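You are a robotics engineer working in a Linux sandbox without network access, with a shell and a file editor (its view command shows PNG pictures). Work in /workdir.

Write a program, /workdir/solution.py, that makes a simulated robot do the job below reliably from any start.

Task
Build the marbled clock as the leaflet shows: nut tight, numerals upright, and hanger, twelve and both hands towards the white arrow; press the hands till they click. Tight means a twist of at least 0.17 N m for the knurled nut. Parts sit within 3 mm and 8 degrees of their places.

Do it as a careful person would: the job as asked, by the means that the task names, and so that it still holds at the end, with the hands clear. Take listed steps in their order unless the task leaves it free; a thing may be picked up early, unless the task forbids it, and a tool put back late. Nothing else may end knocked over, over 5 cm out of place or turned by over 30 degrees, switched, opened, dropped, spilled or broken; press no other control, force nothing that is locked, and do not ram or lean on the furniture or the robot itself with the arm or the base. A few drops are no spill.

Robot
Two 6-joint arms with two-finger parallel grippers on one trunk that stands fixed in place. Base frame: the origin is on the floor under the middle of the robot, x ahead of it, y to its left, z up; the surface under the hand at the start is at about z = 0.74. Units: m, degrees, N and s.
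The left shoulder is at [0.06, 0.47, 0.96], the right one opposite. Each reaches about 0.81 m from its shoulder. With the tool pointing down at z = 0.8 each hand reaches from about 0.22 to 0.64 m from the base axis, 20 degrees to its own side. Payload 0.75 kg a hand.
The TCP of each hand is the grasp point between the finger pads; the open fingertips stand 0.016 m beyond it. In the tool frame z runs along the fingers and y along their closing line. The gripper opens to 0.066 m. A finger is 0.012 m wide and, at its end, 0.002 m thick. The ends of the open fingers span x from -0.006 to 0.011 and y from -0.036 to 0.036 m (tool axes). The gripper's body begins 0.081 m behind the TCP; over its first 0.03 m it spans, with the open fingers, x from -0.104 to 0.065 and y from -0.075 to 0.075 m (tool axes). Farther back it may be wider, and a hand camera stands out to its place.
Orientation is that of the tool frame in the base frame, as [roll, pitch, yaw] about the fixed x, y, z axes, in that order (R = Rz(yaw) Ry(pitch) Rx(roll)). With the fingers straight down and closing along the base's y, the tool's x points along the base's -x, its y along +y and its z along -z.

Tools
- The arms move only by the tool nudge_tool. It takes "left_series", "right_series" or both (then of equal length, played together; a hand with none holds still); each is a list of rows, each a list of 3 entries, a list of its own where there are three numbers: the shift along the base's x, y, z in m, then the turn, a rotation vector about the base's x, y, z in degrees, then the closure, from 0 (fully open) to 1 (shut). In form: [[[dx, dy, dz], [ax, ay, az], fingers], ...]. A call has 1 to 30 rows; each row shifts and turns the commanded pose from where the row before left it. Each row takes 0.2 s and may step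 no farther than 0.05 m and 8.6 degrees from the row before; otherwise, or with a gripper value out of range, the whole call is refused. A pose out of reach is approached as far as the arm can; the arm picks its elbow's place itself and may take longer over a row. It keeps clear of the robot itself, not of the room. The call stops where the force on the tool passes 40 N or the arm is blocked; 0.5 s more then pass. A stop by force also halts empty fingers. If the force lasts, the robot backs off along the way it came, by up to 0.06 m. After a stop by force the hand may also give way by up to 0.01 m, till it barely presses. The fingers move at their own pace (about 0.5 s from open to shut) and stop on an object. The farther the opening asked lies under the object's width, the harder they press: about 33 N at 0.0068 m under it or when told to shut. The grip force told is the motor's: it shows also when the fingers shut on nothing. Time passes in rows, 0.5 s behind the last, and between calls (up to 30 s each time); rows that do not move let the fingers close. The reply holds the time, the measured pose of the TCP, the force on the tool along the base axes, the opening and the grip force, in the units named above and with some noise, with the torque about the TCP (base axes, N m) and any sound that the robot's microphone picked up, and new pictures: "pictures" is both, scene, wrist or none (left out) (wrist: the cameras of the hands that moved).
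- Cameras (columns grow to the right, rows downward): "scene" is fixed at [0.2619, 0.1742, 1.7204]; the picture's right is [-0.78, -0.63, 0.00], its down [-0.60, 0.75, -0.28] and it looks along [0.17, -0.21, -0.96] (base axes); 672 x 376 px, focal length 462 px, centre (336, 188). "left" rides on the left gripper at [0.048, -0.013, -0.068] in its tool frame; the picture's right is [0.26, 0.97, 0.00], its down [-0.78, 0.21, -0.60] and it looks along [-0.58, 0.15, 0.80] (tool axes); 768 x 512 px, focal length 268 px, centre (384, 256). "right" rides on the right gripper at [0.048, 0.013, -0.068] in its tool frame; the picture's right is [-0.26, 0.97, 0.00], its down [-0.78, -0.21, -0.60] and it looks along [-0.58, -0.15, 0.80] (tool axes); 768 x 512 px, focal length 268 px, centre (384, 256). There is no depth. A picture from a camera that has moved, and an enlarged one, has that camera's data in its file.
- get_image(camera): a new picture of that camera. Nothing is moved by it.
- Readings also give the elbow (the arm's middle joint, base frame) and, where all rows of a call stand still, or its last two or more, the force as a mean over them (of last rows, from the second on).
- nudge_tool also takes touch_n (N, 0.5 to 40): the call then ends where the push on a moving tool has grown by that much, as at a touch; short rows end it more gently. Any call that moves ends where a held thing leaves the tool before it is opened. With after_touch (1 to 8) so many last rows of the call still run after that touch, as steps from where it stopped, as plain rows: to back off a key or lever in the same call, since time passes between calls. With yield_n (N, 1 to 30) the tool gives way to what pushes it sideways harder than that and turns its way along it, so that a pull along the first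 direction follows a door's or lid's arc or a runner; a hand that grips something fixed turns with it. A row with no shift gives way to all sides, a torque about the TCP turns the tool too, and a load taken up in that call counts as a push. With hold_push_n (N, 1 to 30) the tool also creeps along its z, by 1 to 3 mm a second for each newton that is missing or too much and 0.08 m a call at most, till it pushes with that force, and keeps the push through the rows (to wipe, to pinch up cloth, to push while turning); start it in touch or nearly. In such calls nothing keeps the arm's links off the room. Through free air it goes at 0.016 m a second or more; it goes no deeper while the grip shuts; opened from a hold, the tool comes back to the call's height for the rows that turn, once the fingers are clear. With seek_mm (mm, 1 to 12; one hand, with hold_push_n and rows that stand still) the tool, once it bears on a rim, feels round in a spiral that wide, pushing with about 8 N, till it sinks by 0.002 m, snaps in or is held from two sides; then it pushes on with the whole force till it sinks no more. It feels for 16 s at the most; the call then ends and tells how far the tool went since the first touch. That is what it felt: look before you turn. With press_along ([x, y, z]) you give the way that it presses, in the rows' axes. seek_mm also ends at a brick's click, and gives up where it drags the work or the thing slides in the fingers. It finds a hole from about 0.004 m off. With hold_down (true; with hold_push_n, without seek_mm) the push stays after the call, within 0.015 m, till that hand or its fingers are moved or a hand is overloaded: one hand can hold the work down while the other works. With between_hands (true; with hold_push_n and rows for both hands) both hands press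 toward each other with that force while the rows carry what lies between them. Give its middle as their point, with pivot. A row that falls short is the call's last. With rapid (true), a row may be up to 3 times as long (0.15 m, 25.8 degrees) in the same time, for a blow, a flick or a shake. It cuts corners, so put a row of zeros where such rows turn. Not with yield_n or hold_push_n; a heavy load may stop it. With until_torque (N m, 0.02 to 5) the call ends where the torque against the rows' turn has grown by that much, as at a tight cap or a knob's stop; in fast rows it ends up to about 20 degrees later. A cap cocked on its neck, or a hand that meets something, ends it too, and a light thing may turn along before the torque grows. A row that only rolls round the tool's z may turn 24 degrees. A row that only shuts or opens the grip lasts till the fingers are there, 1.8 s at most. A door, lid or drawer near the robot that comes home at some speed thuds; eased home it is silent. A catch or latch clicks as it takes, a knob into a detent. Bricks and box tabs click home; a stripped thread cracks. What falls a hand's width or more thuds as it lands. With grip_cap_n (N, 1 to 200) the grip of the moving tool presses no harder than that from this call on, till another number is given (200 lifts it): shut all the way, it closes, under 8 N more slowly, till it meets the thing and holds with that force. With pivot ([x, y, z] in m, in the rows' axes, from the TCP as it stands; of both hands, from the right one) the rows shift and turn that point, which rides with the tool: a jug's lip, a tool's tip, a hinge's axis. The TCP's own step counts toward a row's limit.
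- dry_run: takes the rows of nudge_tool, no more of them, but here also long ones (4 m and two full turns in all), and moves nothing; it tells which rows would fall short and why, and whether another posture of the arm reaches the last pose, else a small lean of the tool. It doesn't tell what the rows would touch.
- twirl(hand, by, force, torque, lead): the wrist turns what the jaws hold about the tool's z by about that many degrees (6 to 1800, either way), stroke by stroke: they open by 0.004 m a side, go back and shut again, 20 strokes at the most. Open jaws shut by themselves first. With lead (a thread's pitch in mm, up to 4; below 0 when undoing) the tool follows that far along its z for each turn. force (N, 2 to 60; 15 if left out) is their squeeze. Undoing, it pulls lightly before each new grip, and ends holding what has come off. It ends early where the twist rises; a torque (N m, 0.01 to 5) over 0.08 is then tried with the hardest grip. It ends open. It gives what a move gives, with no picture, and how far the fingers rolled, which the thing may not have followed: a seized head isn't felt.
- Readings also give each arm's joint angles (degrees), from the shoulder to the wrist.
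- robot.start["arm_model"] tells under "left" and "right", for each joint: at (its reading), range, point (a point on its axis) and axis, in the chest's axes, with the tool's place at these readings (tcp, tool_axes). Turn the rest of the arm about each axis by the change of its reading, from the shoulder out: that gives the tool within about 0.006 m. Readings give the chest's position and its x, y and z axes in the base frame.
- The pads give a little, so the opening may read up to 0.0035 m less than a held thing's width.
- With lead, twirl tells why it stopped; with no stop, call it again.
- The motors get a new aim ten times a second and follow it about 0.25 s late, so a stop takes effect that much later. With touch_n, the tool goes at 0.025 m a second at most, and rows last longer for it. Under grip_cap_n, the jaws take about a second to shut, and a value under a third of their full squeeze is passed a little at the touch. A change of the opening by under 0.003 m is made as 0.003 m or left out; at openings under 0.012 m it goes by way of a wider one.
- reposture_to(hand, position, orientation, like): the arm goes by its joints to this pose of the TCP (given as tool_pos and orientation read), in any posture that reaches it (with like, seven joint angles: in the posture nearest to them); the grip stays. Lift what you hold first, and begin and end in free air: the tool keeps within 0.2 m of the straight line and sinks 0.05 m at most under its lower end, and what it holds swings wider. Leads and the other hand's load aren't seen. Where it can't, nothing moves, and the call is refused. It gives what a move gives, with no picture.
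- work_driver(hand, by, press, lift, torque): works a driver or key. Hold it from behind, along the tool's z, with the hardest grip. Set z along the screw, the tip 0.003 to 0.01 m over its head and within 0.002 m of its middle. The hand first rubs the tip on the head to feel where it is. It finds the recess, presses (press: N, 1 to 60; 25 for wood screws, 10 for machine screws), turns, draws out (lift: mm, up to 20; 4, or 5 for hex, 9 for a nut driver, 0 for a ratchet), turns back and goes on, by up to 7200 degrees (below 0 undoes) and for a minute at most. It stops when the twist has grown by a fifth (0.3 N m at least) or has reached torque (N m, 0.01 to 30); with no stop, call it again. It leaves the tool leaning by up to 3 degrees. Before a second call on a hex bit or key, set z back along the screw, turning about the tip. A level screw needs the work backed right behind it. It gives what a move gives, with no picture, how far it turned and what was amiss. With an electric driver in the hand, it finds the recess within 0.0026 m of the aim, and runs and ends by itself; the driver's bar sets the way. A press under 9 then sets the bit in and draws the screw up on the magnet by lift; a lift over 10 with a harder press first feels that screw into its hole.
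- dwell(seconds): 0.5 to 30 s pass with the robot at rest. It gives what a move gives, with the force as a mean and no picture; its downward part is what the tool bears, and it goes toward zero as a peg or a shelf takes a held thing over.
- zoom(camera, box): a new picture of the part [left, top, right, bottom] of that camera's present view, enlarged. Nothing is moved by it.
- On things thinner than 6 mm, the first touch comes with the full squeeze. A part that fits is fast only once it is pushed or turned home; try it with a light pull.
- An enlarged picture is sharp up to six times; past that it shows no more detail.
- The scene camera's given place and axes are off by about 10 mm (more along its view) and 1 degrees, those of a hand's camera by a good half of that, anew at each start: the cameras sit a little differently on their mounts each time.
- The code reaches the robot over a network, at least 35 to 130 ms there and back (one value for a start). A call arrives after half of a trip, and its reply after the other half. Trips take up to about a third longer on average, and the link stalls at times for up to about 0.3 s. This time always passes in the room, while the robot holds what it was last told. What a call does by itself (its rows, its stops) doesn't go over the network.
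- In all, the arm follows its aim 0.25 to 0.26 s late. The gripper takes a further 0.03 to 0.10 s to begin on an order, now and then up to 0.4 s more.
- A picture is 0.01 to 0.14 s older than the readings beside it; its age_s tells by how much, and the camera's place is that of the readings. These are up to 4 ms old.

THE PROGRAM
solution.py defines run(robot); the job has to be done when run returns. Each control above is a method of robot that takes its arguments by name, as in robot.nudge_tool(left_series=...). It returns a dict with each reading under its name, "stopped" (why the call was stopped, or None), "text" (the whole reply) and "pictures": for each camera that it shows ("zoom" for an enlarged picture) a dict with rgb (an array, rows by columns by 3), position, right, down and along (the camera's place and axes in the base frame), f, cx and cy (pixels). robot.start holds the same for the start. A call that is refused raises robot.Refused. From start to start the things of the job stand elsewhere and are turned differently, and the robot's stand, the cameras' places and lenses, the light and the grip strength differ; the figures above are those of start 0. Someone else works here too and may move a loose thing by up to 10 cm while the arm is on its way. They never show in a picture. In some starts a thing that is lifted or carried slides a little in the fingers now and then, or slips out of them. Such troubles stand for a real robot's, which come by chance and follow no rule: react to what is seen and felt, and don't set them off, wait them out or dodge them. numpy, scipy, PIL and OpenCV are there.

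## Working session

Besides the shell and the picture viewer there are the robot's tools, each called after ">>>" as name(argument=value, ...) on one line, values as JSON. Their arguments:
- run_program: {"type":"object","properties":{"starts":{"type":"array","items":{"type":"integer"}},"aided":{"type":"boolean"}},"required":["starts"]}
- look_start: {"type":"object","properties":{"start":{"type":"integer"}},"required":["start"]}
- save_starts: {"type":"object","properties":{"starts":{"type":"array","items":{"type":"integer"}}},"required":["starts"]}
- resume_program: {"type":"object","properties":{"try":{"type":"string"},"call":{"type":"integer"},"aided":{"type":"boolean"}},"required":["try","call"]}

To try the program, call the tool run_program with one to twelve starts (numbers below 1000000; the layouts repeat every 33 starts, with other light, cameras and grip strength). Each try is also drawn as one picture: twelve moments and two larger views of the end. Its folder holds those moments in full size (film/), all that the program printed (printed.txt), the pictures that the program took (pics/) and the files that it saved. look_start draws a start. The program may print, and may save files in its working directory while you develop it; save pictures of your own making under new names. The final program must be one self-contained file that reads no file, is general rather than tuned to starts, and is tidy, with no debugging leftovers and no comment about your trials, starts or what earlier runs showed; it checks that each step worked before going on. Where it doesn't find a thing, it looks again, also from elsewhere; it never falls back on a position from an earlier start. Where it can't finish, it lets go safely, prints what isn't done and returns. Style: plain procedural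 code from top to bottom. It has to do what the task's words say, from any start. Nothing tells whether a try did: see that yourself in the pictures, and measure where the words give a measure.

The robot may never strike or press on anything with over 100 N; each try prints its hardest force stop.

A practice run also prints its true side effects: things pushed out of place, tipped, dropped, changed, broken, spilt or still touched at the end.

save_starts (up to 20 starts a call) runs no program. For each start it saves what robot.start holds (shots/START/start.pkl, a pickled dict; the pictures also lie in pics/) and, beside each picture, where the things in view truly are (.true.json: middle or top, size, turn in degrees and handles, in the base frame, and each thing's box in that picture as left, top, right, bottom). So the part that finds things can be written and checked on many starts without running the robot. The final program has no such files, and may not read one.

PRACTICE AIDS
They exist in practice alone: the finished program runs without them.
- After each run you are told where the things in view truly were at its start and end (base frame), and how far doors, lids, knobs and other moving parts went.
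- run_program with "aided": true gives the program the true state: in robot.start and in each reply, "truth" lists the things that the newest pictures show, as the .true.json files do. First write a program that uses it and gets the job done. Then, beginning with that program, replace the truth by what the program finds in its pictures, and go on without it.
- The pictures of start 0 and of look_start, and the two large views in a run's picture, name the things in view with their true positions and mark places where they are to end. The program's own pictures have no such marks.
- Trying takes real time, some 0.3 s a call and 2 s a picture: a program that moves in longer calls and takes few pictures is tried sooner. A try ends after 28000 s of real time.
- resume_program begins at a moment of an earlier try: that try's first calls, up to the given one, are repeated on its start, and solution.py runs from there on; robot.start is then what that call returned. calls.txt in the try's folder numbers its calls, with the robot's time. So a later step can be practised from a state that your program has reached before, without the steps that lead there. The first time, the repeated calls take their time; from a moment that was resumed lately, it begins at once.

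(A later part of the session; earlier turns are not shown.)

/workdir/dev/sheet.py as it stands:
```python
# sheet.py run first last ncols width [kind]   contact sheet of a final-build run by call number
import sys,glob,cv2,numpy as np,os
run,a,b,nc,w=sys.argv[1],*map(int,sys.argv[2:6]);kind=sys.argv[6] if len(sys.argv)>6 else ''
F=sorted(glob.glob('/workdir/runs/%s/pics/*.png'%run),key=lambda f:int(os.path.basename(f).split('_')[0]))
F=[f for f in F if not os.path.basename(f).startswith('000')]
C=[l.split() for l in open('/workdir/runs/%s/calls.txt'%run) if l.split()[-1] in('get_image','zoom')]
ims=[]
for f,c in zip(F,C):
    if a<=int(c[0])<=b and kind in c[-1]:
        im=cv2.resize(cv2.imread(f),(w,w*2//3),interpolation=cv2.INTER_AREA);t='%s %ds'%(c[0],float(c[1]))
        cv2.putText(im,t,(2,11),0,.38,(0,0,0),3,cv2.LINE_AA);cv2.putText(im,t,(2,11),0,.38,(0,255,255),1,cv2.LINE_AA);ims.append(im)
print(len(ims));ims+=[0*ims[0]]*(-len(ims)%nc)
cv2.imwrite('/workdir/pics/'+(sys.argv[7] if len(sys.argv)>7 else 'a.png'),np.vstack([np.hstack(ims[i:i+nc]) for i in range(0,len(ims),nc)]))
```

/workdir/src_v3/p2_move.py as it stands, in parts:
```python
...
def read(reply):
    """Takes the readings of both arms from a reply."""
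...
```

```bash
cd /workdir && cat src/p9a_handle.py
```

```text
# ---------------------------------------------------------------- taking and putting

# How far over its seat a part meets the opening that takes it.
ENTRY = {'hanger': 35.0, 'washer': 31.0, 'face': 33.5, 'nut': 20.0, 'hour': 13.5, 'minute': 4.5,
         **dict.fromkeys(PEGS, 7.0)}
FINE = (1.5, 1.0, 0.7, 0.5)
WRIST = np.array([0, 0, 0, 1, 1, 0])


def backed(T, distance):
    """The tool's pose drawn back along the fingers, and as much upward unless the face is over them."""
    way = np.array([0, 0, not under_face(fingertips(T) + ring(6, 0))]) - T[:3, 2]
    return shift(*way / norm(way) * distance) @ T


def settle(hand, T, tolerance=0.8):
    """Goes to T in free air, and again while the readings show the fingertips off it."""
    for _ in range(4):
        glide(hand, T, 5)
        if norm(miss(hand, T)) < tolerance:
            break


def relax(hand):
    """Takes back what the command leads the joints by, so that the tool stops pushing."""
    arm = ARM[hand]
    send(hand, [arm['q'] + arm['lag']], False)
    arm['slack'] = within_slack(arm['command'] - arm['lag'] - arm['q'], arm['q'])


def holding(hand):
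    return ARM[hand]['opening'] > 4.5


def look_again(hand, name):
    """Finds a part from just over the place where it was seen. None if it no longer lies there."""
    view = look(hand)
    if name == 'face':
        return fit_face(view, WORLD[name], [3, 3, 1, 1, 1, 3])
    views, spread = [zoom_on(hand, np.vstack(bodies_at(name, WORLD[name])))], [3, 3, 1, 1.5, 1.5, 4]
    rough, outline_share = fit_part(name, views, WORLD[name], spread, (4, 2.5, 1.5), [colour_mask(views[0], name)])
    T, share = max((fit_part(name, views, WORLD[name], spread, FINE, start=start) for start in (rough, WORLD[name])),
                   key=lambda fit: fit[1])
    note('again', name, untwist(inverse(WORLD[name]) @ T), outline_share, share)  #DEV
    return T if share + 0.5 * outline_share > 0.6 else None


def measure_held(hand):
    """Finds how the part sits between the fingers. Gives whether that could be seen."""
    arm = ARM[hand]
    name = arm['holds']
    DEV['tag'] = 'held_' + name  #DEV
    if name == 'face':
        T = fit_face(snap(hand), tool(hand) @ arm['grip'], [3, 3, 3, 4, 4, 3])
    else:
        views = [zoom_on(hand, apply(tool(hand) @ arm['grip'], 1.15 * np.vstack(PARTS[name]['bodies'])))]
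        guess, closing = tool(hand) @ arm['grip'], tool(hand)[:3, 1]
        across = np.cross(closing, guess[:3, 2]) / norm(np.cross(closing, guess[:3, 2]))
        axes, spread = frame(np.c_[across, closing, np.cross(across, closing)]), [2.5, 0.5, 2.5, 1.5, 8, 10]
        rough, _ = fit_part(name, views, guess, spread, (5, 4, 2.5, 1.5), [colour_mask(views[0], name)], axes)
        T, share = max((fit_part(name, views, guess, spread, FINE, None, axes, start) for start in (rough, guess)),
                       key=lambda fit: fit[1])
        T, match = read_numeral(name, views, T) if name in PEGS else (T, 1.0)
        note('held', name, untwist(inverse(guess) @ T), 'outline', _, 'share', share, 'match', match, 'opening', arm['opening'])  #DEV
        T = T if share > 0.4 and match > 0.8 else None
    if T is not None:
        arm['grip'] = inverse(tool(hand)) @ T
    return T is not None


def let_go(hand):
    """Opens the fingers, draws them off and gives where the part was."""
    arm = ARM[hand]
    place = (tool(hand) @ arm['grip'])[:3, 3]
    if not holding(hand):
        print('A part has slipped from the fingers:', arm['holds'])
    relax(hand)
    set_opening(hand, widths(arm['holds'])[1], False)
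    way = raised if arm['holds'] == 'face' else backed
    arm['holds'] = None
    glide(hand, way(tool(hand), 10), 3, False)
    glide(hand, raised(aim(hand), 20))
    return place


def approach(hand, name, G):
    """Brings the open fingers near a grasp and looks at the part again. Gives its pose, None if it has gone."""
    use(hand)
    ARM[hand]['asked'] = widths(name)[1]
    travel(hand, backed(WORLD[name] @ G, 28))
    DEV['tag'] = 'pick_' + name  #DEV
    P = look_again(hand, name)
    del WORLD[name]
    return P


def drag(name, doubt):
    """Slides a part that can't be taken towards open ground, under the shut fingertips. Gives where it went."""
    place = apply(WORLD[name], PARTS[name]['core'])
    hand, G, way = plan_drag(name, doubt)
    P = approach(hand, name, G) if hand else WORLD.pop(name)
    if hand is None or P is None:
        return place
    set_opening(hand, 0, grip_cap_n=200)
    settle(hand, raised(P @ G, 6))
    glide(hand, raised(P @ G, -5), 2, False)
    note('drag', name, way, 'height', -miss(hand, P @ G)[2], ARM[hand]['force'])  #DEV
    glide(hand, shift(*way) @ aim(hand), 3, False)
    glide(hand, raised(aim(hand), 25), 4)
    board_may_have_slid(2.0)
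    return place + 0.7 * way


def take_hold(hand, name, G, true=True):
    """Shuts the fingers on a part. Gives whether they hold it; for a true grasp, by the width that it has there."""
    arm = ARM[hand]
    P = approach(hand, name, G)
    if P is None:
        return False
    T = P @ G
    if name == 'face':
        settle(hand, raised(T, 7))
        trim(hand, raised(T, 7), 0.4)
    else:
        settle(hand, backed(T, 14), 1.2)
        settle(hand, backed(T, 5))
    glide(hand, T, 2, False)
    if name != 'face' and miss(hand, T)[2] < -1.5:
        glide(hand, raised(aim(hand), miss(hand, T)[2]), 2, False)
    x, _, z = apply(inverse(tool(hand)), P[:3, 3])
    grip = frame(inverse(G)[:3, :3], [x, inverse(G)[1, 3], z])
    arm.update(holds=name, origin=P, grip=grip, first_grip=grip)
    m = miss(hand, T)  #DEV
    set_opening(hand, 0, False, grip_cap_n=10 if name == 'washer' else 200)
    note('picked', name, 'miss', m, 'opening', arm['opening'], 'q', arm['q'])  #DEV
    if not holding(hand) or true and arm['opening'] < 0.6 * widths(name)[0]:
        let_go(hand)
    return arm['holds'] is not None


def pick(hand, name, G, true):
    """Takes a part by a grasp, slides it from under the face if need be, and lifts it. Gives whether it is held."""
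    arm = ARM[hand]
    if take_hold(hand, name, G, true):
        while under_face(np.vstack(bodies_at(name, arm['origin']))):
            outward = shift(*(arm['origin'] - WORLD['face'])[:2, 3] * 6 / from_face(arm['origin'][:3, 3]), 0.3)
            arm['origin'] = outward @ arm['origin']
            glide(hand, outward @ aim(hand), 3, False)
        glide(hand, raised(aim(hand), 8), 2, False)
        glide(hand, raised(aim(hand), 24), 5)
        if holding(hand):
            return True
        let_go(hand)
    return False


def carry(hand, pose):
    """Brings the held part to a pose in free air. Gives whether it is there and still held."""
    arm = ARM[hand]
    height = TRAVEL_HEIGHT + 30 * (PARTS[arm['holds']]['kind'] == 'pointer')
    for _ in range(3):
        stopped = travel(hand, pose @ inverse(arm['grip']), height)['stopped']
        if not (stopped and 'left the tool' in stopped and holding(hand)):
            break
    return holding(hand) and not stopped


def set_down(hand, pose, measured):
    """Lowers the held part till it touches the board at a pose. Gives whether it has got there."""
    arm = ARM[hand]
    if not carry(hand, raised(pose, 22)):
        return False
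    look(hand)
    planned = arm['grip']
    if measured and measure_held(hand) and best_target(hand, arm['holds'], pose[None])[1] == np.inf:
        arm['grip'] = planned
    T = pose @ inverse(arm['grip'])
    settle(hand, raised(T, 6), 1.5)
    glide(hand, raised(T, -1.5), 2, False)
    return True


def lower(hand, seat):
    """Lowers the held part to its seat. Gives whether it got there.

    The arm pushes it down lightly, while the wrist keeps it over the seat and, where it is held up,
    slides it round in a widening spiral, pulling as hard as the friction needs.
    """
    arm = ARM[hand]
    name, point, T = arm['holds'], arm['grip'][:3, 3], seat @ inverse(arm['grip'])
    error = miss(hand, T)
    wanted = lowest = -error[2]
    stuck, pull = 0, 0.5
    while holding(hand) and stuck < 30:
        height, radius = -error[2], 0.3 + 0.08 * stuck
        if name in STATE['clicked'] or height < min(1 + 0.6 * stuck, ENTRY[name] / 2 + 0.06 * stuck, 3.4):
            return True
        wanted = max(min(wanted, height - 3 - stuck / 10), -3 - stuck / 10)
        q = joints_for(hand, raised(T, wanted))
        q[3:5] += (arm['q'] - joints_for(hand, raised(T, wanted if stuck else height)))[3:5]
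        q[5] += 2.5 * np.sin(stuck) * (name in PEGS and stuck > 3)
        path = [q + wrist_bend(hand, error)]
        if stuck:
            push = vector(0, 0, 0.6 * (wanted - height))
            path = [q + wrist_bend(hand, error + radius * way) + WRIST * yield_for(hand, point, push + pull * way)
                    for way in turn(2, 120 * stuck + np.array([0, 40, 80]))[:, :3, 0]]
        send(hand, commands_along(hand, path), wanted > ENTRY[name] + 2 and not stuck)
        slid, error = norm((miss(hand, T) - error)[:2]), miss(hand, T)
        note('lower', stuck, 'wanted', wanted, 'height', -error[2], 'off', -error[:2], 'pull', pull, 'F', arm['force'])  #DEV
        pull = np.clip(pull + 0.3 * (1.73 * radius - slid) * (stuck > 0), 0, 2.5)
        stuck, lowest = (0, -error[2]) if -error[2] < lowest - 1.3 else (stuck + 1, lowest)
    return False


def point_along(hand, seat):
    """Turns the held part about its hole till it points the way of its seat. Gives whether it does."""
    arm = ARM[hand]
    for attempt in range(4):
        relax(hand)
        if not attempt or PARTS[arm['holds']]['kind'] != 'pointer':   # the flats of a hub don't slip
            measure_held(hand)
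        T = tool(hand) @ arm['grip']
        error = wrap(bearing(seat[:3, 0]) - bearing(T[:3, 0]))
        note('point', error, T[:3, 3], slope(T[:3, 2]))  #DEV
        if abs(error) < 1.5:
            break
        glide(hand, shift(*T[:3, 3]) @ turn(2, error) @ shift(*-T[:3, 3]) @ aim(hand), 2, False)
    return abs(error) < 4


def follow_face(view):
    """Refits the face on the clock. Gives how far above its true height it appears."""
    T = fit_face(view, WORLD['face'], [1.5, 1.5, 1, 0.3, 0.3, 3])
    if T is None:
        return 0.0
    WORLD['face'] = shift(*T[:2, 3], FACE_TOP) @ turn(2, bearing(T[:3, 0]))
    return T[2, 3] - FACE_TOP


def sight_seat(hand, name, near):
    """Looks at the clock and the held part. Gives its place that is most like a pose; None if the grip won't do."""
    DEV['tag'] = 'over_' + name  #DEV
    view = look(hand)
    offset = follow_face(view) if STATE['face_on'] else 0.0
    if not measure_held(hand):
        return None
    seat, cost = best_target(hand, name, places(name), 10 * abs(places(name) - near)[:, :3, :3].max((1, 2)))
    return raised(seat, offset) if np.isfinite(cost) else None


def is_fast(hand):
    """Pulls the held part up a little and puts it back. Gives whether the clock came along."""
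    relax(hand)
    start = aim(hand)
    glide(hand, raised(start, 12), 2, False)
    T = fit_face(snap(hand), raised(WORLD['face'], 4), [1.5, 1.5, 5, 2, 2, 3])
    glide(hand, start, 2, False)
    note('fast', None if T is None else untwist(T))  #DEV
    return T is not None and T[2, 3] > FACE_TOP + 2.5


def press(hand):
    """Presses the held hand down its shaft, harder and harder, till it clicks. Gives whether it is fast.

    The wrist is kept from giving way meanwhile, and the press ends early if the fingers slide off the hub.
    """
    arm = ARM[hand]
    name = arm['holds']
    start, pose, drift = arm['q'], tool(hand), np.zeros(6)
    for force in (6, 9, 12, 15, 19, 23, 28, 34, 40):
        if name in STATE['clicked'] or not holding(hand) or norm(miss(hand, pose)) > 7:
            break
        lead = yield_for(hand, arm['grip'][:3, 3], np.array([0, 0, -force]))
        if send(hand, [start + arm['lag'] + lead + within_slack(3 * lead, start) - drift], False)['stopped']:
            break
        drift[3:] += 0.8 * (arm['q'] - start)[3:]
        note('press', force, untwist(tool(hand) @ arm['grip']), arm['force'], arm['q'] - start, arm['opening'])  #DEV
    if name not in STATE['clicked'] and holding(hand) and is_fast(hand):
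        STATE['clicked'].add(name)
    return name in STATE['clicked']


def bring_home(hand, name, seat):
    """Lowers the held part to its seat, points it, and presses it if it is a hand. Gives whether it is home."""
    kind = PARTS[name]['kind']
    home = lower(hand, seat)
    if home and kind not in ('ring', 'peg'):
        pointed = point_along(hand, seat)
        if kind == 'pointer':
            home = name in STATE['clicked'] or pointed and press(hand)
    board_may_have_slid(1.0)
    return home


def put_on(hand, name, seat):
    """Carries the held part on to the clock. Gives False if it must be set down and taken anew for that."""
    arm = ARM[hand]
    ahead = (seat @ inverse(arm['grip']))[:2, 0]
    for _ in range(3):
        over = carry(hand, shift(*ahead * -27 * (name in PEGS), ENTRY[name] + 14) @ seat)
        seat = sight_seat(hand, name, seat) if over else None
        if seat is None:
            break
        settle(hand, raised(seat, ENTRY[name] + 9) @ inverse(arm['grip']), 2.0)
        if bring_home(hand, name, seat) or not holding(hand):
            return True
        relax(hand)
        glide(hand, raised(tool(hand), miss(hand, seat @ inverse(arm['grip']))[2] + ENTRY[name] + 10), 3, False)
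    return not holding(hand)


def put_back(hand):
    """Sets the held part down where it was taken."""
    arm = ARM[hand]
    if holding(hand):
        arm['grip'] = arm['first_grip']
        set_down(hand, arm['origin'], False)


def move(name, aside, doubt):
    """Takes a part and puts it on its seat, or down again where it can be taken better. Gives where it was let go."""
    origin = WORLD[name]
    hand, G, true, S, onward = plan(name, aside, doubt)
    if hand is None:
        return drag(name, doubt)
    if not pick(hand, name, G, true):
        return apply(origin, PARTS[name]['core'])
    arm = ARM[hand]
    measured = true and measure_held(hand)
    seat, direct = best_target(hand, name, places(name))
    if PARTS[name]['kind'] == 'pointer' and arm['grip'][0, 2] < -0.17:   # leaning back, the fingers press poorly
        direct += 2 * REGRASP
    stage, staged = best_target(hand, name, S, onward)
    note('targets', name, 'direct', direct, 'staged', staged, measured)  #DEV
    grip = arm['grip']
    if aside or not measured or direct >= staged or not put_on(hand, name, seat):
        arm['grip'] = grip
        if staged == np.inf:
            arm['grip'], measured = arm['first_grip'], False
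            stage, staged = best_target(hand, name, S, onward)
        if staged == np.inf or not set_down(hand, stage, measured):
            put_back(hand)
    return let_go(hand)


def reseat(name, doubt):
    """Brings home a part that is on the shaft already, without taking it off. Gives where it is."""
    pose = WORLD[name]
    cost, hand, G = first_grasp(name, *grasps(name), room_for(name), doubt)
    note('reseat', name, hand, untwist(pose))  #DEV
    if np.isfinite(cost) and take_hold(hand, name, G):
        seat = sight_seat(hand, name, pose)
        if seat is not None:
            bring_home(hand, name, seat)
        let_go(hand)
    return pose[:3, 3]
```

```bash
cd /workdir && cat src/p8_plan.py
```

```text
# ---------------------------------------------------------------- planning how to take and put a part

REGRASP = 6.0   # the cost of setting a part down and taking it anew
NO_WAY = 60.0   # the cost where no way onward is known
TOPPLING = turn(1, 70)
SEAT_HEIGHT = {'hanger': 770.0, 'washer': 772.5, 'face': FACE_TOP, 'nut': 792.0, 'hour': 797.5, 'minute': 808.5}
NUT_SEATED = 786.5
BELOW_FACE = FACE_TOP - FACE_THICKNESS - 3
CREEP = 1.5   # how far the last turn of the nut takes the face and the hanger with it
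LET_GO_ABOVE = {'hanger': 3.5, 'washer': 5.5}   # the fingertips reach below these thin parts


def widths(name):
    """How wide a part is where the fingers take it, and how far they open for that."""
    return (13.8, 19.2) if name == 'face' else (2 * PARTS[name]['radius'], 2 * PARTS[name]['radius'] + 11)


def grasps(name):
    """The ways of taking a part, as poses of the tool in the part's frame, and their costs."""
    part = PARTS[name]
    if name == 'face':   # by the web between a socket and the rim, with a corner of one fingertip in the socket
        socket, side, lean = (a.ravel() for a in np.meshgrid(np.arange(0, 360, 90), (90, -90), (-35, 25, 35, 45)))
        web = turn(2, socket) @ shift(73.1, 0, -3.7) @ turn(1, 4) @ turn(2, side)
        return web @ pinch((0.5, 0, 0), 0, lean) @ shift(5 * np.sign(lean), 0, 0), 2.0 * (abs(lean) != 35)
    headings, leans = np.arange(0, 360, 10.0), np.arange(-175, 180, 10.0)
    if part['kind'] == 'pointer':   # two more leans keep the gripper off the board all through turning a hand over
        headings, leans = np.arange(0, 360, 22.5), np.r_[leans, -139, 128]
    heading, lean = (a.ravel() for a in np.meshgrid(headings, leans))
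    askew, rise = abs(np.sin(np.radians(heading))), 5 * np.sin(np.radians(lean))
    lowest, cost = np.full(len(lean), min(1.2 - part['half'], -2.5)), np.zeros(len(lean))
    if part['kind'] == 'plate':
        cost[askew > 0.1] = np.inf
    if part['kind'] == 'pointer':   # its hub has eight flats; along the blade, the fingers must stay over that
        lowest[askew > 0.55] = -0.3
        cost = np.where((askew > 0.2) & (abs(lean) > 60), np.inf, 5.0 * (askew > 0.55) + 4.0 * (heading % 45 == 0))
    point = vector(rise + 0.5 * part['core'][0] * np.cos(np.radians(heading)), 0,
                   (lowest + abs(rise)) * np.where(abs(lean) < 90, 1, -1))
    possible = np.isfinite(cost)
    return (turn(2, heading) @ pinch(point, 0, lean))[possible], cost[possible]


def crooked_grasps(name, room):
    """Level pinches round a part as it happens to lie, good only for fetching it to where there is room.

    The pads must cover the part nearly to where it is widest between them, or they would squeeze it out.
    """
    part, P = PARTS[name], WORLD[name]
    choices = np.meshgrid(np.arange(0, 360, 5.0), np.arange(-55, 56, 10.0), np.arange(-1.5, 8, 1.5), (0, 3.5, 7))
    heading, lean, up, short = (a.ravel() for a in choices)
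    rise = 5 * np.sin(np.radians(lean))
    point = vector(rise - short * np.sign(lean), 0, abs(rise) - 3.3 + up)
    G = inverse(P) @ shift(*apply(P, part['core'] / 2)) @ turn(2, heading) @ pinch(point, 0, lean)
    along = abs(G[:, 0, 1]) * (part['kind'] in ('plate', 'pointer'))
    across = np.sin(2 * np.radians(slope(G[:, :3, 1]))) ** 2
    possible = np.isfinite(pair_costs(name, P[None], G, room)).any((0, 1)) & (along < 0.55)
    G, cost = G[possible], (8 * across + 8 * along ** 2 + abs(up) / 1.5 + short / 2)[possible]
    x, y, z = apply(inverse(G), np.vstack([part['bodies'][0] * [1, 1, share] for share in (1, 0.5, 0)])).T
    on_pad = (z < 15) & (x > -0.5 - 0.344 * (16 - z)) & (x < 7.4 + 0.196 * (16 - z))
    uncovered = np.ptp(y, axis=0) - np.where(on_pad, y, -99).max(0) + np.where(on_pad, y, 99).min(0)
    return G[uncovered < 2.5], (cost + 3 * uncovered)[uncovered < 2.5]


def seats(name):
    """The poses that a part may have on the clock."""
    face = WORLD['face'] if STATE['face_on'] else shift(0, 0, FACE_TOP)
    if name in PEGS:
        return (face @ shift(*apply(turn(2, PEGS[name]), [SOCKET_RADIUS, 0, 4.5])))[None]
    heading = bearing(face[:3, 0]) / 2 + CREEP * (name in ('hanger', 'face'))
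    seat = shift(*face[:2, 3], SEAT_HEIGHT[name]) @ turn(2, heading)
    if PARTS[name]['kind'] == 'ring':
        return (seat @ turn(2, np.arange(0, 360, 10.0))[:, None] @ turn(0, [0, 180])).reshape(-1, 4, 4)
    return seat[None]


def places(name):
    """The poses in which a part may be let go on the clock."""
    return raised(seats(name), LET_GO_ABOVE.get(name, 0))


def room_for(name, margins=(3, 7, 14)):
    """The heights of all but one part, widened by the margins for the fingers' ends, their roots and the gripper,
    and the heights that the fingers' ends meet lower down than the face."""
    heights = height_map([name])
    aloft = [other for other, T in WORLD.items() if T[2, 3] > FACE_TOP - 5]
    return [widened(heights, radius) for radius in margins] + [widened(height_map([name] + aloft), margins[0])]


def pair_costs(name, poses, G, room, give=0.0, shut=False):
    """For both arms, every pose of a part and every grasp: how awkward that is; infinite if it can't be done."""
    up = poses[:, 2, :3]
    askew = abs(up @ G[:, :3, 1].T) * np.where(toppling(name, poses), 0.4, 1)[:, None]
    i, j = np.nonzero((up @ G[:, :3, 2].T < -0.3 + give / 40) & (askew < 0.17 + give / 20))
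    T = poses[i] @ G[j]
    ends, roots = finger_points(*((0, 0) if shut else widths(name)))

    def gap(points, heights, low_down=None):
        X = apply(T, points)
        ground = height_under(heights, X)
        if low_down is not None:
            ground = np.where(X[..., 2] < BELOW_FACE, height_under(low_down, X), ground)
        return (X[..., 2] - ground).min(-1) + give

    least = -2.2 if PARTS[name]['half'] < 2 else 0.2   # thin parts are taken with the fingertips on the ground
    body = gap(GRIPPER, room[2])
    clear = (gap(ends, room[0], room[3]) > least) & (gap(roots, room[1]) > 3) & (body > 5)
    i, j, T, body = i[clear], j[clear], T[clear], body[clear]
    lean = 90 - slope(T[:, :3, 0])
    cost = ((lean - 20) / 30) ** 2 + (askew[i, j] / 0.12) ** 2 + 2.0 * (gap(ends, room[1]) < least) + (body < 12)
    costs = np.full((2, len(poses), len(G)), np.inf)
    for k, hand in enumerate(SIDE):
        costs[k, i, j] = cost + effort(hand, T) if len(T) else 0
    return costs


def attitudes_on_the_way(name):
    """How a part may be set down: as it lies now, upright, on its side if it is a peg to be turned over,
    and on the point of its blade, from where it topples upright, if it is a hand to be turned over."""
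    kind, tilt = PARTS[name]['kind'], slope(WORLD[name][:3, 2])
    turns = [frame(WORLD[name][:3, :3]) if tilt > 15 else np.eye(4)] + [np.eye(4)] * int(tilt > 15)
    if kind == 'ring':
        turns.append(turn(0, 180))
    if kind in ('ring', 'peg') and 15 < min(tilt, 180 - tilt) < 75:
        turns += list(turns[0] @ turn(2, [-40, -20, 20, 40]))
    if kind == 'peg' and tilt > 100:
        turns += list(turn(1, 90) @ turn(2, np.arange(0, 360, 20.0)))
    if kind == 'pointer' and tilt > 60:
        turns.append(TOPPLING)
    return np.array(turns)


def stages(name, turns, room):
    """Poses for setting a part down on the board in some attitudes, clear of the clock and of all else."""
    spots = vector(np.arange(-120, 121, 30)[:, None], np.arange(-255, 256, 30), BOARD).reshape(-1, 3)
    spots = spots[(norm(spots[:, :2]) > 125) & (height_under(widened(room[2], 14), spots) <= BOARD)]
    spots = spots[::len(spots) // 12 + 1][:12 * (name != 'face')]
    corners = np.vstack(PARTS[name]['bodies'])
    turns = shift(0, 0, 6 * toppling(name, turns) - apply(turns, corners)[..., 2].min(-1)) @ turns
    poses = shift(*spots.T)[:, None, None] @ turn(2, np.arange(0, 360, 45.0))[:, None] @ turns
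    fallen = poses @ shift(0, 0, -55 * toppling(name, turns))
    X = np.concatenate([apply(T, np.vstack([corners[::3], PARTS[name]['skin']])) for T in (poses, fallen)], -2)
    free = (height_under(room[2], X) <= BOARD) & (norm(X[..., :2]) > 95) & (abs(X[..., :2]) < [155, 295]).all(-1)
    return poses[free.all(-1)]


def toppling(name, poses):
    return (PARTS[name]['kind'] == 'pointer') & (norm(poses[..., 2, :3] - TOPPLING[2, :3]) < 1e-6)


def first_grasp(name, G, rest, room, doubt, give=0.0):
    """The least cost of taking a part and of the rest of its way, with the arm and the grasp for that.

    A nearly straight arm costs more here than elsewhere, for it may knock the part while it comes to rest.
    """
    if not len(G):
        return np.inf, None, None
    total = pair_costs(name, WORLD[name][None], G, room, give)[:, 0] + rest
    total += [np.fmax(48 - elbow_bend(hand, joints_for(hand, WORLD[name] @ G)), 0) ** 2 / 16 for hand in SIDE]
    total += doubt * STATE['random'].random(rest.shape)
    total += [[0.7 * ARM[hand]['parked']] for hand in SIDE]
    k, j = np.unravel_index(total.argmin(), total.shape)
    note('plan', name, list(SIDE)[k], 'total', total[k, j], 'lean', 90 - slope((WORLD[name] @ G[j])[:3, 0]), 'G', untwist(G[j])[:3], G[j][:3, 1])  #DEV
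    return total[k, j], list(SIDE)[k], G[j]


def turn_known(name, poses):
    """Whether a part's turn can be seen in some poses; a numeral shows only on an upright peg."""
    return (name not in PEGS) | (slope(poses[..., :3, 2]) < 15)


def plan(name, aside, doubt):
    """Begins the cheapest way of a part to its seat, or else aside; the doubt varies the choice.

    Gives the arm (None if the part can't be taken), the grasp, whether that is a true one, the poses for
    setting the part down on the way, and what the rest of the way costs from each of them.
    """
    G, preference = grasps(name)
    room = room_for(name)
    turns = attitudes_on_the_way(name)
    S = stages(name, turns, room)
    direct = pair_costs(name, places(name), G, room).min(1)
    table = pair_costs(name, S, G, room)
    staged = np.full(direct.shape, np.inf)
    for _ in range(3):
        rest = np.minimum(staged[:, None], np.where(turn_known(name, S)[:, None], direct[:, None], np.inf))
        onward = REGRASP + (table + rest + preference).min((0, 2), initial=NO_WAY)
        onward[toppling(name, S)] = onward.min(initial=NO_WAY) + 4
        staged = (table + onward[:, None]).min(1, initial=np.inf)
    rest = preference + (np.minimum(direct, staged) if turn_known(name, WORLD[name]) and not aside else staged)
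    choices = [(*first_grasp(name, G, rest, room, doubt), True, S, onward)]
    if choices[0][0] > NO_WAY / 2 and name != 'face' and STATE['random'].random() > doubt / 6:
        choices.append((*first_grasp(name, G, rest + 10, room, doubt, give=4), True, S, onward))
        same = (norm(S[:, 2, :3] - turns[0, 2, :3]) < 1e-6) | toppling(name, S)
        S, onward, (G, preference) = S[same], onward[same], crooked_grasps(name, room)
        rest = (pair_costs(name, S[::3], G, room) + onward[::3, None]).min(1, initial=np.inf)
        choices.append((*first_grasp(name, G, rest + preference, room, doubt), False, S, onward))
    total, hand, *way = min(choices, key=lambda choice: choice[0] + 10 * doubt * STATE['random'].random())
    return hand if np.isfinite(total) else None, *way


def plan_drag(name, doubt):
    """The arm, its pose on top of a part and the way for dragging that clear of edges and nearer to the arm.

    A corner of the shut fingertips hooks into the part's hole where it can, for they slide on a smooth top.
    """
    part, P, heights = PARTS[name], WORLD[name], height_map([name])
    top = np.r_[P[:2, 3], np.vstack(bodies_at(name, P)[:1 + (name in PEGS)])[:, 2].max()]
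    corners = np.vstack(bodies_at(name, P))
    ways = np.vstack([ring(length, 0, 16) for length in (20, 45)])
    ground = height_under(heights, top + ways)
    on_the_way = height_under(heights, corners + ways[:, None, None] * np.linspace(0.4, 1, 4)[:, None, None])
    crowded = sum(height_under(widened(heights, radius), top + ways) > ground + 2 for radius in (12, 18, 24, 30))
    cost = 40 * (on_the_way > corners[:, 2].min() + 3).mean((1, 2)) + crowded + 4 * (ground < min(BOARD, top[2] - 17))
    cost += 3 * doubt * STATE['random'].random(len(ways))
    spots = np.vstack([[0, 0, 0], ring(0.6 * part['radius'], 0, 6)])
    choices = np.meshgrid(np.arange(0, 360, 10.0), (-45, -35, -25, 15, 25, 35), range(len(spots)))
    heading, lean, spot = (a.ravel() for a in choices)
    G = inverse(P) @ pinch(top + spots[spot], heading, lean) @ shift(5 * np.sign(lean), 0, 0)
    slipping = np.where(spot > 0, 12, 3 * (abs(lean) < 30)) if part['holes'] else 2 * (spot > 0)
    poses = shift(*np.vstack([[0, 0, 0], ways]).T) @ P
    roomy, tight = (pair_costs(name, poses, G, room_for(name, margins), 3.0, shut=True)
                    for margins in ((3, 7, 14), (1, 2, 4)))
    costs = np.minimum(roomy, tight + 4)
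    total = costs[:, :1] + costs[:, 1:] + cost[:, None] + slipping
    k, i, j = np.unravel_index(total.argmin(), total.shape)
    note('plan drag', name, list(SIDE)[k], total.min(), cost[i], ways[i], spot[j], heading[j], lean[j])  #DEV
    return list(SIDE)[k] if np.isfinite(total.min()) else None, G[j], ways[i]


def best_target(hand, name, poses, onward=0.0):
    """Of some poses for the held part, the one that suits its grip best, and the cost."""
    costs = pair_costs(name, poses, inverse(ARM[hand]['grip'])[None], room_for(name), 3.0)
    costs = costs[list(SIDE).index(hand), :, 0] + onward
    return (poses[costs.argmin()], costs.min()) if len(poses) else (None, np.inf)
```

```bash
cd /workdir && cat src/p9b_job.py; python3 dev/sheet.py 060_start3032 700 870 8 190 get_image
```

```text
# ---------------------------------------------------------------- the nut

TIGHT = 0.25      # N m
NUT_TURNS = 4.5   # the nut needs more than these to come down its thread


def swing_for_nut():
    """The arm, and its grasps from the start to the end of the widest easy stroke about the shaft."""
    headings, leans = np.arange(0, -540, -15.0), np.array([-35, -25, -15, 0, 15, 25, 35])
    rise = 5 * np.sin(np.radians(leans))
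    G = pinch(vector(rise, 0, abs(rise) - 1.7), 0, leans)
    poses = shift(*WORLD['face'][:2, 3], NUT_SEATED) @ turn(2, headings)
    possible = np.isfinite(pair_costs('nut', poses, G, room_for('nut')))
    choices = []
    for hand, clear in zip(SIDE, possible):
        cost = np.where(clear, effort(hand, poses[:, None] @ G), np.inf)
        cost[1:] += np.where(abs(np.diff(joints_for(hand, poses[:, None] @ G), axis=0)).max(-1) < 45, 0, np.inf)
        choices += [(cost[k:k + steps + 1, j].max() + 24 / steps + abs(leans[j]) / 30, hand, headings[k], steps, j)
                    for k in range(24) for steps in (3, 4, 6, 8, 10) for j in range(len(leans))]
    cost, hand, heading, steps, j = min(choices)
    note('swing', cost, hand, heading, steps, leans[j])  #DEV
    return hand, turn(2, heading) @ G[j], 15 * steps


def about_shaft(G, angle):
    """The tool's pose for a grasp of the nut, turned clockwise by an angle."""
    return shift(*WORLD['face'][:2, 3], NUT_SEATED) @ turn(2, -angle) @ G


def swing(hand, G, start, end, free):
    """Turns the tool about the shaft. Gives the twist that resists at the end."""
    path = joints_for(hand, about_shaft(G, np.linspace(start, end, int(abs(end - start) / 8) + 2)[1:]))
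    reply = send(hand, commands_along(hand, path), free)
    axis = ARM[hand]['read'][:3, 2]
    return np.dot(reply[hand + '_torque'], axis) / axis[2]


def straighten_face(hand, G):
    """Looks whether the face has wandered, and turns it back under the open fingertips; the hanger follows it."""
    for _ in range(3):
        glide(hand, about_shaft(raised(G, 32), 0))
        follow_face(look(hand))
        error = bearing(WORLD['face'][:3, 0]) - CREEP
        if abs(error) < 2:
            return
        start = max(0, -error)
        settle(hand, about_shaft(raised(G, 3), start), 1.2)
        glide(hand, about_shaft(raised(G, -8), start), 2, False)
        swing(hand, raised(G, -8), start, start + error, False)
        glide(hand, raised(aim(hand), 12), 3, False)


def tighten_nut(hand, G, sweep, idle):
    """Screws the nut down stroke by stroke till its twist has risen twice by TIGHT over that of the idle strokes.

    A light push keeps the movement in its cradle. Gives whether the nut is tight, and how far it was turned.
    """
    arm = ARM[hand]
    use(hand)
    arm['asked'] = widths('nut')[1]
    travel(hand, about_shaft(raised(G, 30), 0))
    DEV['tag'] = 'screw'  #DEV
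    G = raised(G, follow_face(look(hand)))
    turned, risen, above = 0, 0, min(WORLD['nut'][2, 3] - NUT_SEATED, 5.5)
    while risen < 2 and turned < 8 * 360:
        if not risen and (above - turned / 360 < 1.5 or turned % 600 < sweep):
            straighten_face(hand, G)
        grasp = raised(G, max(0.7, above - turned / 400))
        settle(hand, about_shaft(grasp, 0))
        set_opening(hand, 0, False, grip_cap_n=200)
        if not 19 < arm['opening'] < 27:
            break
        angles, twists, rises = [0], [], [0]
        while angles[-1] < sweep and rises[-1] < TIGHT and arm['opening'] > 19:
            angles.append(min(angles[-1] + (5 if rises[-1] > 0.08 or risen else 15), sweep))
            twists.append(swing(hand, raised(grasp, -3), angles[-2], angles[-1], False))
            friction = [np.interp(angles[-1], *stroke) for stroke in idle[-5:]] or [0.2]
            rises.append(twists[-1] - np.median(friction))
        note('stroke', turned, 'twists', np.array(twists), 'rise', rises[-1], 'tips', fingertips(tool(hand)), 'opening', arm['opening'])  #DEV
        slipped_off = arm['opening'] <= 19 and max(rises) > 0.8 * TIGHT
        risen = risen + 1 if rises[-1] >= TIGHT or np.median(rises) > 0.8 * TIGHT or slipped_off else 0
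        if np.median(rises) < 0.1 and not risen and arm['opening'] > 19:
            idle.append((angles[1:], twists))
        turned += angles[-1]
        relax(hand)
        set_opening(hand, widths('nut')[1], False)
        swing(hand, raised(grasp, 2), angles[-1], 0, True)
    set_opening(hand, widths('nut')[1], False)
    glide(hand, raised(aim(hand), 30))
    board_may_have_slid(2.0)
    return risen == 2, turned


# ---------------------------------------------------------------- the job

STEPS = {'hanger': 'hanger on the shaft', 'washer': 'washer on the shaft', 'face': 'face on the shaft',
         'nut': 'nut on and tight', **{name: f'numeral {name} in its socket' for name in PEGS},
         'hour': 'hour hand pressed on', 'minute': 'minute hand pressed on'}
PART_NAMES = ('face', 'hanger', 'washer', 'twelve', 'six', 'three', 'nine', 'nut', 'minute', 'hour')


def seated(name):
    """Whether a part was last seen on its seat; a hand must have clicked."""
    seat, T, kind = seats(name)[0], WORLD[name], PARTS[name]['kind']
    aside, above = norm(T[:2, 3] - seat[:2, 3]), T[2, 3] - seat[2, 3]
    error = untwist(inverse(seat) @ T)[3:]
    if kind == 'ring':
        return aside < 2.5 and above < (8 if name == 'washer' else 3) and abs(slope(T[:3, 2]) - 90) > 83
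    if kind == 'peg':
        return aside < 4 and abs(above) < 2.5 and norm(error) < 7
    if kind == 'pointer':
        return name in STATE['clicked'] and aside < 2.5 and norm(error) < 7
    if kind == 'plate':   # the parts over it will press it flat
        return aside < 2.5 and above < 8 and norm(error[:2]) < 12 and abs(error[2]) < 3
    return aside < 2.5 and abs(above) < 3 and norm(error[:2]) < 5 and abs(error[2]) < 3


def on_shaft(name):
    """Whether a part was last seen threaded on the shaft and about level, or has clicked on to it."""
    T = WORLD[name]
    tilt = slope(T[:3, 2])
    level = tilt < 20 or tilt > 160 and PARTS[name]['kind'] == 'ring'
    return name in STATE['clicked'] or name not in PEGS and level and norm(T[:2, 3] - seats(name)[0][:2, 3]) < 8


def check_seat(name):
    """Looks at a part's seat from two sides and enters the part if it is found there."""
    DEV['tag'] = 'check_' + name  #DEV
    if name == 'face':
        return inspect_face(np.array([0, 0, FACE_TOP]))
    seat = WORLD[name] = seats(name)[0]
    hand, poses = viewpoints(seat[:3, 3], 855, (-45, 45))
    use(hand)
    ARM[hand]['asked'] = WIDEST
    views, offsets = [], []
    for T in poses:
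        travel(hand, T)
        view = look(hand)
        offsets.append(follow_face(view) if STATE['face_on'] else 0.0)
        views.append(zoom_on(hand, apply(seat, 1.3 * np.vstack(PARTS[name]['bodies']))))
    del WORLD[name]
    seat = seats(name)[0]
    yaws = (0, -7, 7) if PARTS[name]['kind'] in ('plate', 'pointer') else (0,)
    heights, play = ((0,), 0.3) if name == 'hanger' else ((0, 3, 6, -3, -6), 2)
    spread = [1.5, 1.5, play, play, play, 6]
    T, share = max((fit_part(name, views, raised(seat, z) @ turn(2, yaw), spread, (2.5,) + FINE)
                    for z in heights for yaw in yaws), key=lambda fit: fit[1])
    T, match = read_numeral(name, views, T) if name in PEGS else (T, 1.0)
    note('check', name, untwist(inverse(seat) @ T), 'share', share, 'match', match, 'offsets', np.array(offsets))  #DEV
    if share > (0.3 if name == 'hanger' else 0.5) and match > 0.8:
        WORLD[name] = raised(T, -np.mean(offsets))


def bring(name, done=seated, aside=False):
    """Moves a part, finding it anew each time, until it lies as wanted. Gives whether it does."""
    STATE['handling'], place = name, None
    for attempt in range(13):
        if name not in WORLD and not find([name], place):
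            return False
        if done(name) or attempt == 12:
            return done(name)
        place = reseat(name, attempt / 3) if on_shaft(name) and not aside else move(name, aside, attempt / 3)
        if norm((place - seats(name)[0][:3, 3])[:2]) < 8:
            check_seat(name)
        if name not in WORLD:
            inspect(name, place)


def out_of_the_way(name):
    """Whether a loose part can still be taken once the face is on."""
    return norm(WORLD[name][:2, 3]) > 112 and norm(np.vstack(bodies_at(name, WORLD[name]))[:, :2]).min() > 88


def fit_face_on():
    """Clears the loose parts from where the face will be and puts it on."""
    loose = PART_NAMES[3:]
    forget_moved(loose)
    for name in loose:
        bring(name, out_of_the_way, aside=True)
    if not bring('face'):
        return False
    WORLD['face'] = shift(*WORLD['face'][:2, 3], FACE_TOP) @ turn(2, bearing(WORLD['face'][:3, 0]))
    STATE['face_on'] = True
    return True


def screw_nut_down():
    """Tightens the nut and checks, by the turns that it took or else by its height, that it is down on the face."""
    stroke, idle, turned = swing_for_nut(), [], 0
    for _ in range(3):
        tight, angle = tighten_nut(*stroke, idle)
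        turned += angle
        if tight and turned > NUT_TURNS * 360:
            WORLD['nut'] = shift(*WORLD['face'][:2, 3], NUT_SEATED)
            return True
        check_seat('nut')
        if tight and 'nut' in WORLD and WORLD['nut'][2, 3] < NUT_SEATED + 3:
            return True
        if not bring('nut'):
            break
    return False


def still_in(name):
    """Whether a numeral that has been put in is found in its square socket, where it can't have turned."""
    if name not in WORLD:
        check_seat(name)
    there = (name in WORLD or find([name])) and norm((WORLD[name] - seats(name)[0])[:3, 3]) < 4
    if there:
        WORLD[name] = seats(name)[0]
    return there


def pegs_lost():
    """Looks whether all numerals are still in, and puts back any that is not. Gives those that stay out."""
    forget_moved(PEGS)
    return [name for name in PEGS if not (still_in(name) or name in WORLD and bring(name))]


def fit(name):
    """Does the leaflet's step for a part. Gives whether it has worked."""
    if name == 'face':
        return fit_face_on()
    if name == 'hour' and pegs_lost():
        return False
    return bring(name) and (name != 'nut' or screw_nut_down())


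def withdraw():
    """Puts back whatever is still held and takes both arms away from the clock."""
    for hand, arm in ARM.items():
        if arm['holds']:
            if norm(arm['origin'][:2, 3]) > 10:
                put_back(hand)
            let_go(hand)
    for hand in SIDE:
        park(hand)


def build(to_do):
    """Goes through the leaflet's steps in their order, and strikes each off the list once it has worked."""
    find(PART_NAMES)
    checkpoint('found')  #DEV
    while to_do and fit(to_do[0]):
        done_step(to_do[0], True)  #DEV
        to_do.pop(0)
    if to_do: done_step(to_do[0], False)  #DEV
    if not to_do:
        to_do += pegs_lost()


def run(robot):
    robot = Counted(robot)  #DEV
    to_do = list(STEPS)
    try:
        if wake_up(robot) and calibrate_arm('left') and calibrate_arm('right'):
            build(to_do)
        else:
            print('The green board was not found.')
    except (robot.Refused, ValueError, LookupError) as trouble:
        print('The work was broken off:', trouble)
        import traceback; traceback.print_exc()  #DEV
    withdraw()
    finish()  #DEV
    if to_do:
        print('Not done:', ', '.join(STEPS[name] for name in to_do) + '.')
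    elif abs(bearing(WORLD['face'][:3, 0])) > 8:
        print('Not done: the parts are on, but the twelve does not point the way of the arrow.')
    else:
        print('The clock is built.')
26
```

View /workdir/pics/a.png

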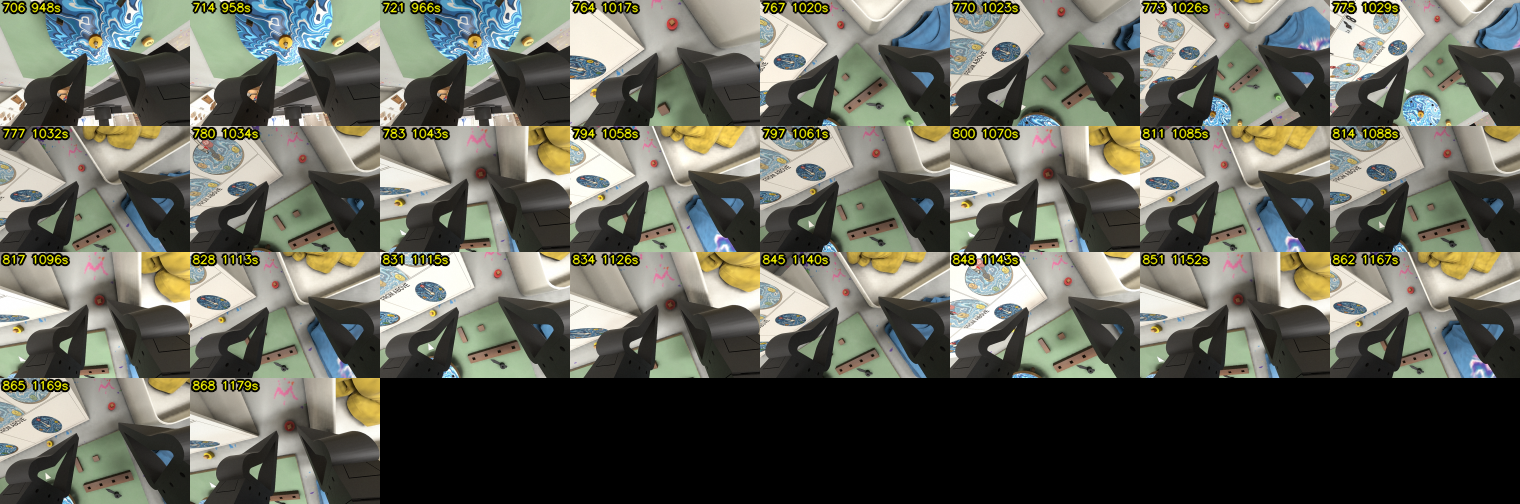

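```bash
cd /workdir && ls runs/060_start3032/film; ls runs/060_start3032/pics | tail -5; python3 - <<'E'
import json,glob,os
F=sorted(glob.glob('/workdir/runs/060_start3032/pics/*.json'),key=lambda f:int(os.path.basename(f).split('_')[0]))
print(len(F)); print(open(F[-3]).read()[:600])
E
python3 dev/sheet.py 060_start3032 764 803 4 380 '' a.png; cat src/p7_find.py
```

```text
00_0s.png
01_37s.png
02_90s.png
03_140s.png
04_203s.png
05_317s.png
06_447s.png
07_680s.png
08_795s.png
09_929s.png
10_1153s.png
11_1329s.png
989_zoom.png
992_right.json
992_right.png
993_zoom.json
993_zoom.png
214
{"position": [0.5569, -0.3315, 0.9487], "right": [-0.5218, -0.8362, -0.1689], "down": [-0.853, 0.5096, 0.1123], "along": [-0.0079, 0.2026, -0.9793], "f": 1344.4, "cx": 632.5, "cy": 687.7, "age_s": 0.037}
20


# ---------------------------------------------------------------- finding the parts on the table

TINTS = {'yellow': -88, 'orange': -73, 'brass': -84}
TWINS = {'three': 'nine', 'nine': 'three'}
SURVEYS = (([(x, y) for y in (-160, 130) for x in (-110, 110)[::1 if y < 0 else -1]], 940, 0),
           ([(x, y) for x in (-130, 20, 170) for y in (-250, -90, 70, 230)], 880, 60),
           ([(x, y) for x in (150, 0, -150) for y in (200, 0, -200)], 900, -70))


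def tint_doubt(name, colours):
    """How far the hue of some pixels is from that of a part which has others of like colour."""
    if PARTS[name]['colour'] not in TINTS:
        return 0.0
    return abs(bearing(np.median(vector(*chroma(colours)), axis=0)) - TINTS[PARTS[name]['colour']]) / 15


def spots_in(view, name):
    """Places where a view of the table has a patch of a part's colour, each with a doubt that it is that part."""
    part = PARTS[name]
    if name == 'face':
        mask = marbled(view)
    else:
        mask = (colour_mask(view, name) > 0.7) & ~covered(view)
    patches = mask.astype(np.uint8)
    depth = cv2.distanceTransform(patches, cv2.DIST_L2, 3)
    if part['kind'] == 'pointer':   # a hand may lie across the arrow
        paint(patches, project(view, ARROW))
        labels = ndimage.label(~grown(~grown(patches, 2), 2))[0] * mask
    else:
        labels = ndimage.label(depth > 1.2)[0]
    spots = []
    for label in np.unique(labels[depth >= 3]):
        rows, columns = np.nonzero(labels == label)
        x, y, _ = on_level(view, [columns.mean(), rows.mean()], BOARD)
        on_face = STATE['face_on'] and np.hypot(x, y) < FACE_RADIUS + 10
        level = 786 if name == 'face' or on_face else 757 if abs(x) < 165 and abs(y) < 305 else 747
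        points = on_level(view, np.c_[columns, rows], level)
        middle = points[depth[rows, columns].argmax()] if part['kind'] == 'pointer' else points.mean(0)
        size = sorted(cv2.minAreaRect(np.float32(points[:, :2]))[1], reverse=True)
        doubt = abs(np.log((np.array(size) + 1) / (np.ptp(np.vstack(part['bodies']), axis=0)[:2] + 1))) @ [3, 1.5]
        doubt += tint_doubt(name, view['rgb'][rows, columns]) + (abs(middle[:2]).max() < 45 or on_face)
        doubt += max(-185 - middle[0], middle[0] - 235, abs(middle[1]) - 305, 0) / 10
        spots.append((doubt, middle))
    return spots


def place_leaflet(views):
    """Finds the line on which the leaflet's slanting front stands, and where along it the leaflet is."""
    edges = [np.minimum(norm(vector(*np.gradient(blur(view['rgb'].mean(-1), 1)))), 5) - 2.5 for view in views]

    def evidence(feet, ys):
        pixels = [project(view, apply(feet, vector(0, ys, 0))) for view in views]
        seen = [sample(view['hidden'], p, 1) == 0 for view, p in zip(views, pixels)]
        return sum(sample(np.float32(image), p) * s for image, p, s in zip(edges, pixels, seen)) / (sum(seen) + 0.1)

    feet = (shift(np.arange(175, 250, 1.0), 0, TABLE)[:, None] @ turn(2, np.arange(-10, 10.1, 0.5))).reshape(-1, 4, 4)
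    scores = evidence(feet, np.arange(-110, 111, 3)).mean(1)
    foot = feet[scores.argmax()]
    along = evidence(foot @ shift(np.arange(-5, 4), 0, 0), np.arange(-370, 371)).max(0)
    middle = np.convolve(along, np.ones(421), 'valid').argmax() - 160
    note('leaflet', untwist(foot @ shift(-3, middle, 0)), scores.max(), 0)  #DEV
    if scores.max() > 1.2:
        STATE['leaflet'] = foot @ shift(-3, middle, 0), 222


def views_of(point, height, sideways=(0,), heading=None, radius=None):
    """Goes and looks at a point of the table; with a radius, the views are enlarged to so much about it."""
    hand, poses = viewpoints(point, height, sideways, heading=heading)
    views = []
    for T in poses:
        use(hand)
        ARM[hand]['asked'] = WIDEST
        travel(hand, T)
        view = look(hand)
        views.append(view if radius is None else zoom_on(hand, point + ring(radius, 0)))
    return views


def inspect_face(around):
    """Looks at the face from near by and enters its pose."""
    for heading in (None, 90, -90):
        for view in views_of(around, 900, heading=heading):
            spots = [middle for doubt, middle in spots_in(view, 'face') if doubt < 2 and norm(middle - around) < 70]
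            guess = shift(*(spots[0] if spots else around))
            for spread in ([15, 15, 15, 8, 8, 3], [3, 3, 3, 3, 3, 2]):
                guess = None if guess is None else fit_face(view, guess, spread, any_turn=True)
            if guess is not None:
                WORLD['face'] = guess @ turn(2, -90 * round(bearing(guess[:3, 0]) / 90))
                return


def inspect(name, around):
    """Looks closely at a place from two sides and enters the part there, or a missing one of like colour."""
    WORLD.pop(name, None)
    if name == 'face':
        return inspect_face(around)
    DEV['tag'] = 'inspect_' + name  #DEV
    views = views_of(around, 850, (-50, 50), radius={'plate': 45, 'pointer': 55}.get(PARTS[name]['kind'], 28))
    if len(views) < 2:
        return
    alike = [other for other in PARTS if PARTS[other]['colour'] in TINTS and other not in WORLD]
    fits = []
    for other in alike if name in alike else [name]:
        T, score = search_part(other, views, around)
        colours = sample(views[0]['rgb'], project(views[0], apply(T, PARTS[other]['skin']))[None])[0]
        fits.append((score > 0, score - 0.1 * tint_doubt(other, colours), other, T))
    there, score, name, T = max(fits, key=lambda fit: fit[:2])
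    if not there or any(norm(T[:3, 3] - known[:3, 3]) < 4 for other, known in WORLD.items() if other != 'face'):
        return
    if name in PEGS:
        T, match = read_numeral(name, views, T)
        if name in TWINS and read_numeral(TWINS[name], views, T)[1] > max(match + 0.1, 0.8):
            if TWINS[name] in WORLD:
                WORLD[name] = WORLD[TWINS[name]]
            name, T = TWINS[name], read_numeral(TWINS[name], views, T)[0]
    WORLD[name] = T


def find(names, near=None):
    """Looks for parts about a place, then all over the table, then again from other sides."""
    for places, height, heading in (() if near is None else (([near], 920, None),)) + SURVEYS:
        DEV['tag'] = 'survey'  #DEV
        views = [view for place in places
                 for view in views_of(place, height, (0,) if len(places) > 1 else (-45, 45), heading)]
        if not WORLD:
            place_leaflet(views)
        for name in names:
            tried = []
            while name not in WORLD and len(tried) < 4:
                spots = [spot for view in views for spot in spots_in(view, name)
                         if spot[0] < (2.5 if len(places) == 1 else 4) and all(norm(spot[1] - p) > 20 for p in tried)]
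                if not spots:
                    break
                tried.append(min(spots, key=lambda spot: spot[0])[1])
                note('try', name, tried[-1], min(spot[0] for spot in spots))  #DEV
                inspect(name, tried[-1])
        if all(name in WORLD for name in names):
            return True
    return False


def forget_moved(names):
    """Looks over the table and forgets those parts whose colour no longer shows where they were."""
    DEV['tag'] = 'moved'  #DEV
    views = [view for place in SURVEYS[0][0] for view in views_of(place, SURVEYS[0][1], heading=0)]
    for name in set(names) & set(WORLD):
        skin = apply(WORLD[name], PARTS[name]['skin'])
        cover = [sample(np.float32(colour_mask(view, name) > 0.7), project(view, skin)[None]).mean() for view in views]
        note('cover', name, np.array(cover))  #DEV
        if max(cover) < 0.5:
            del WORLD[name]
```

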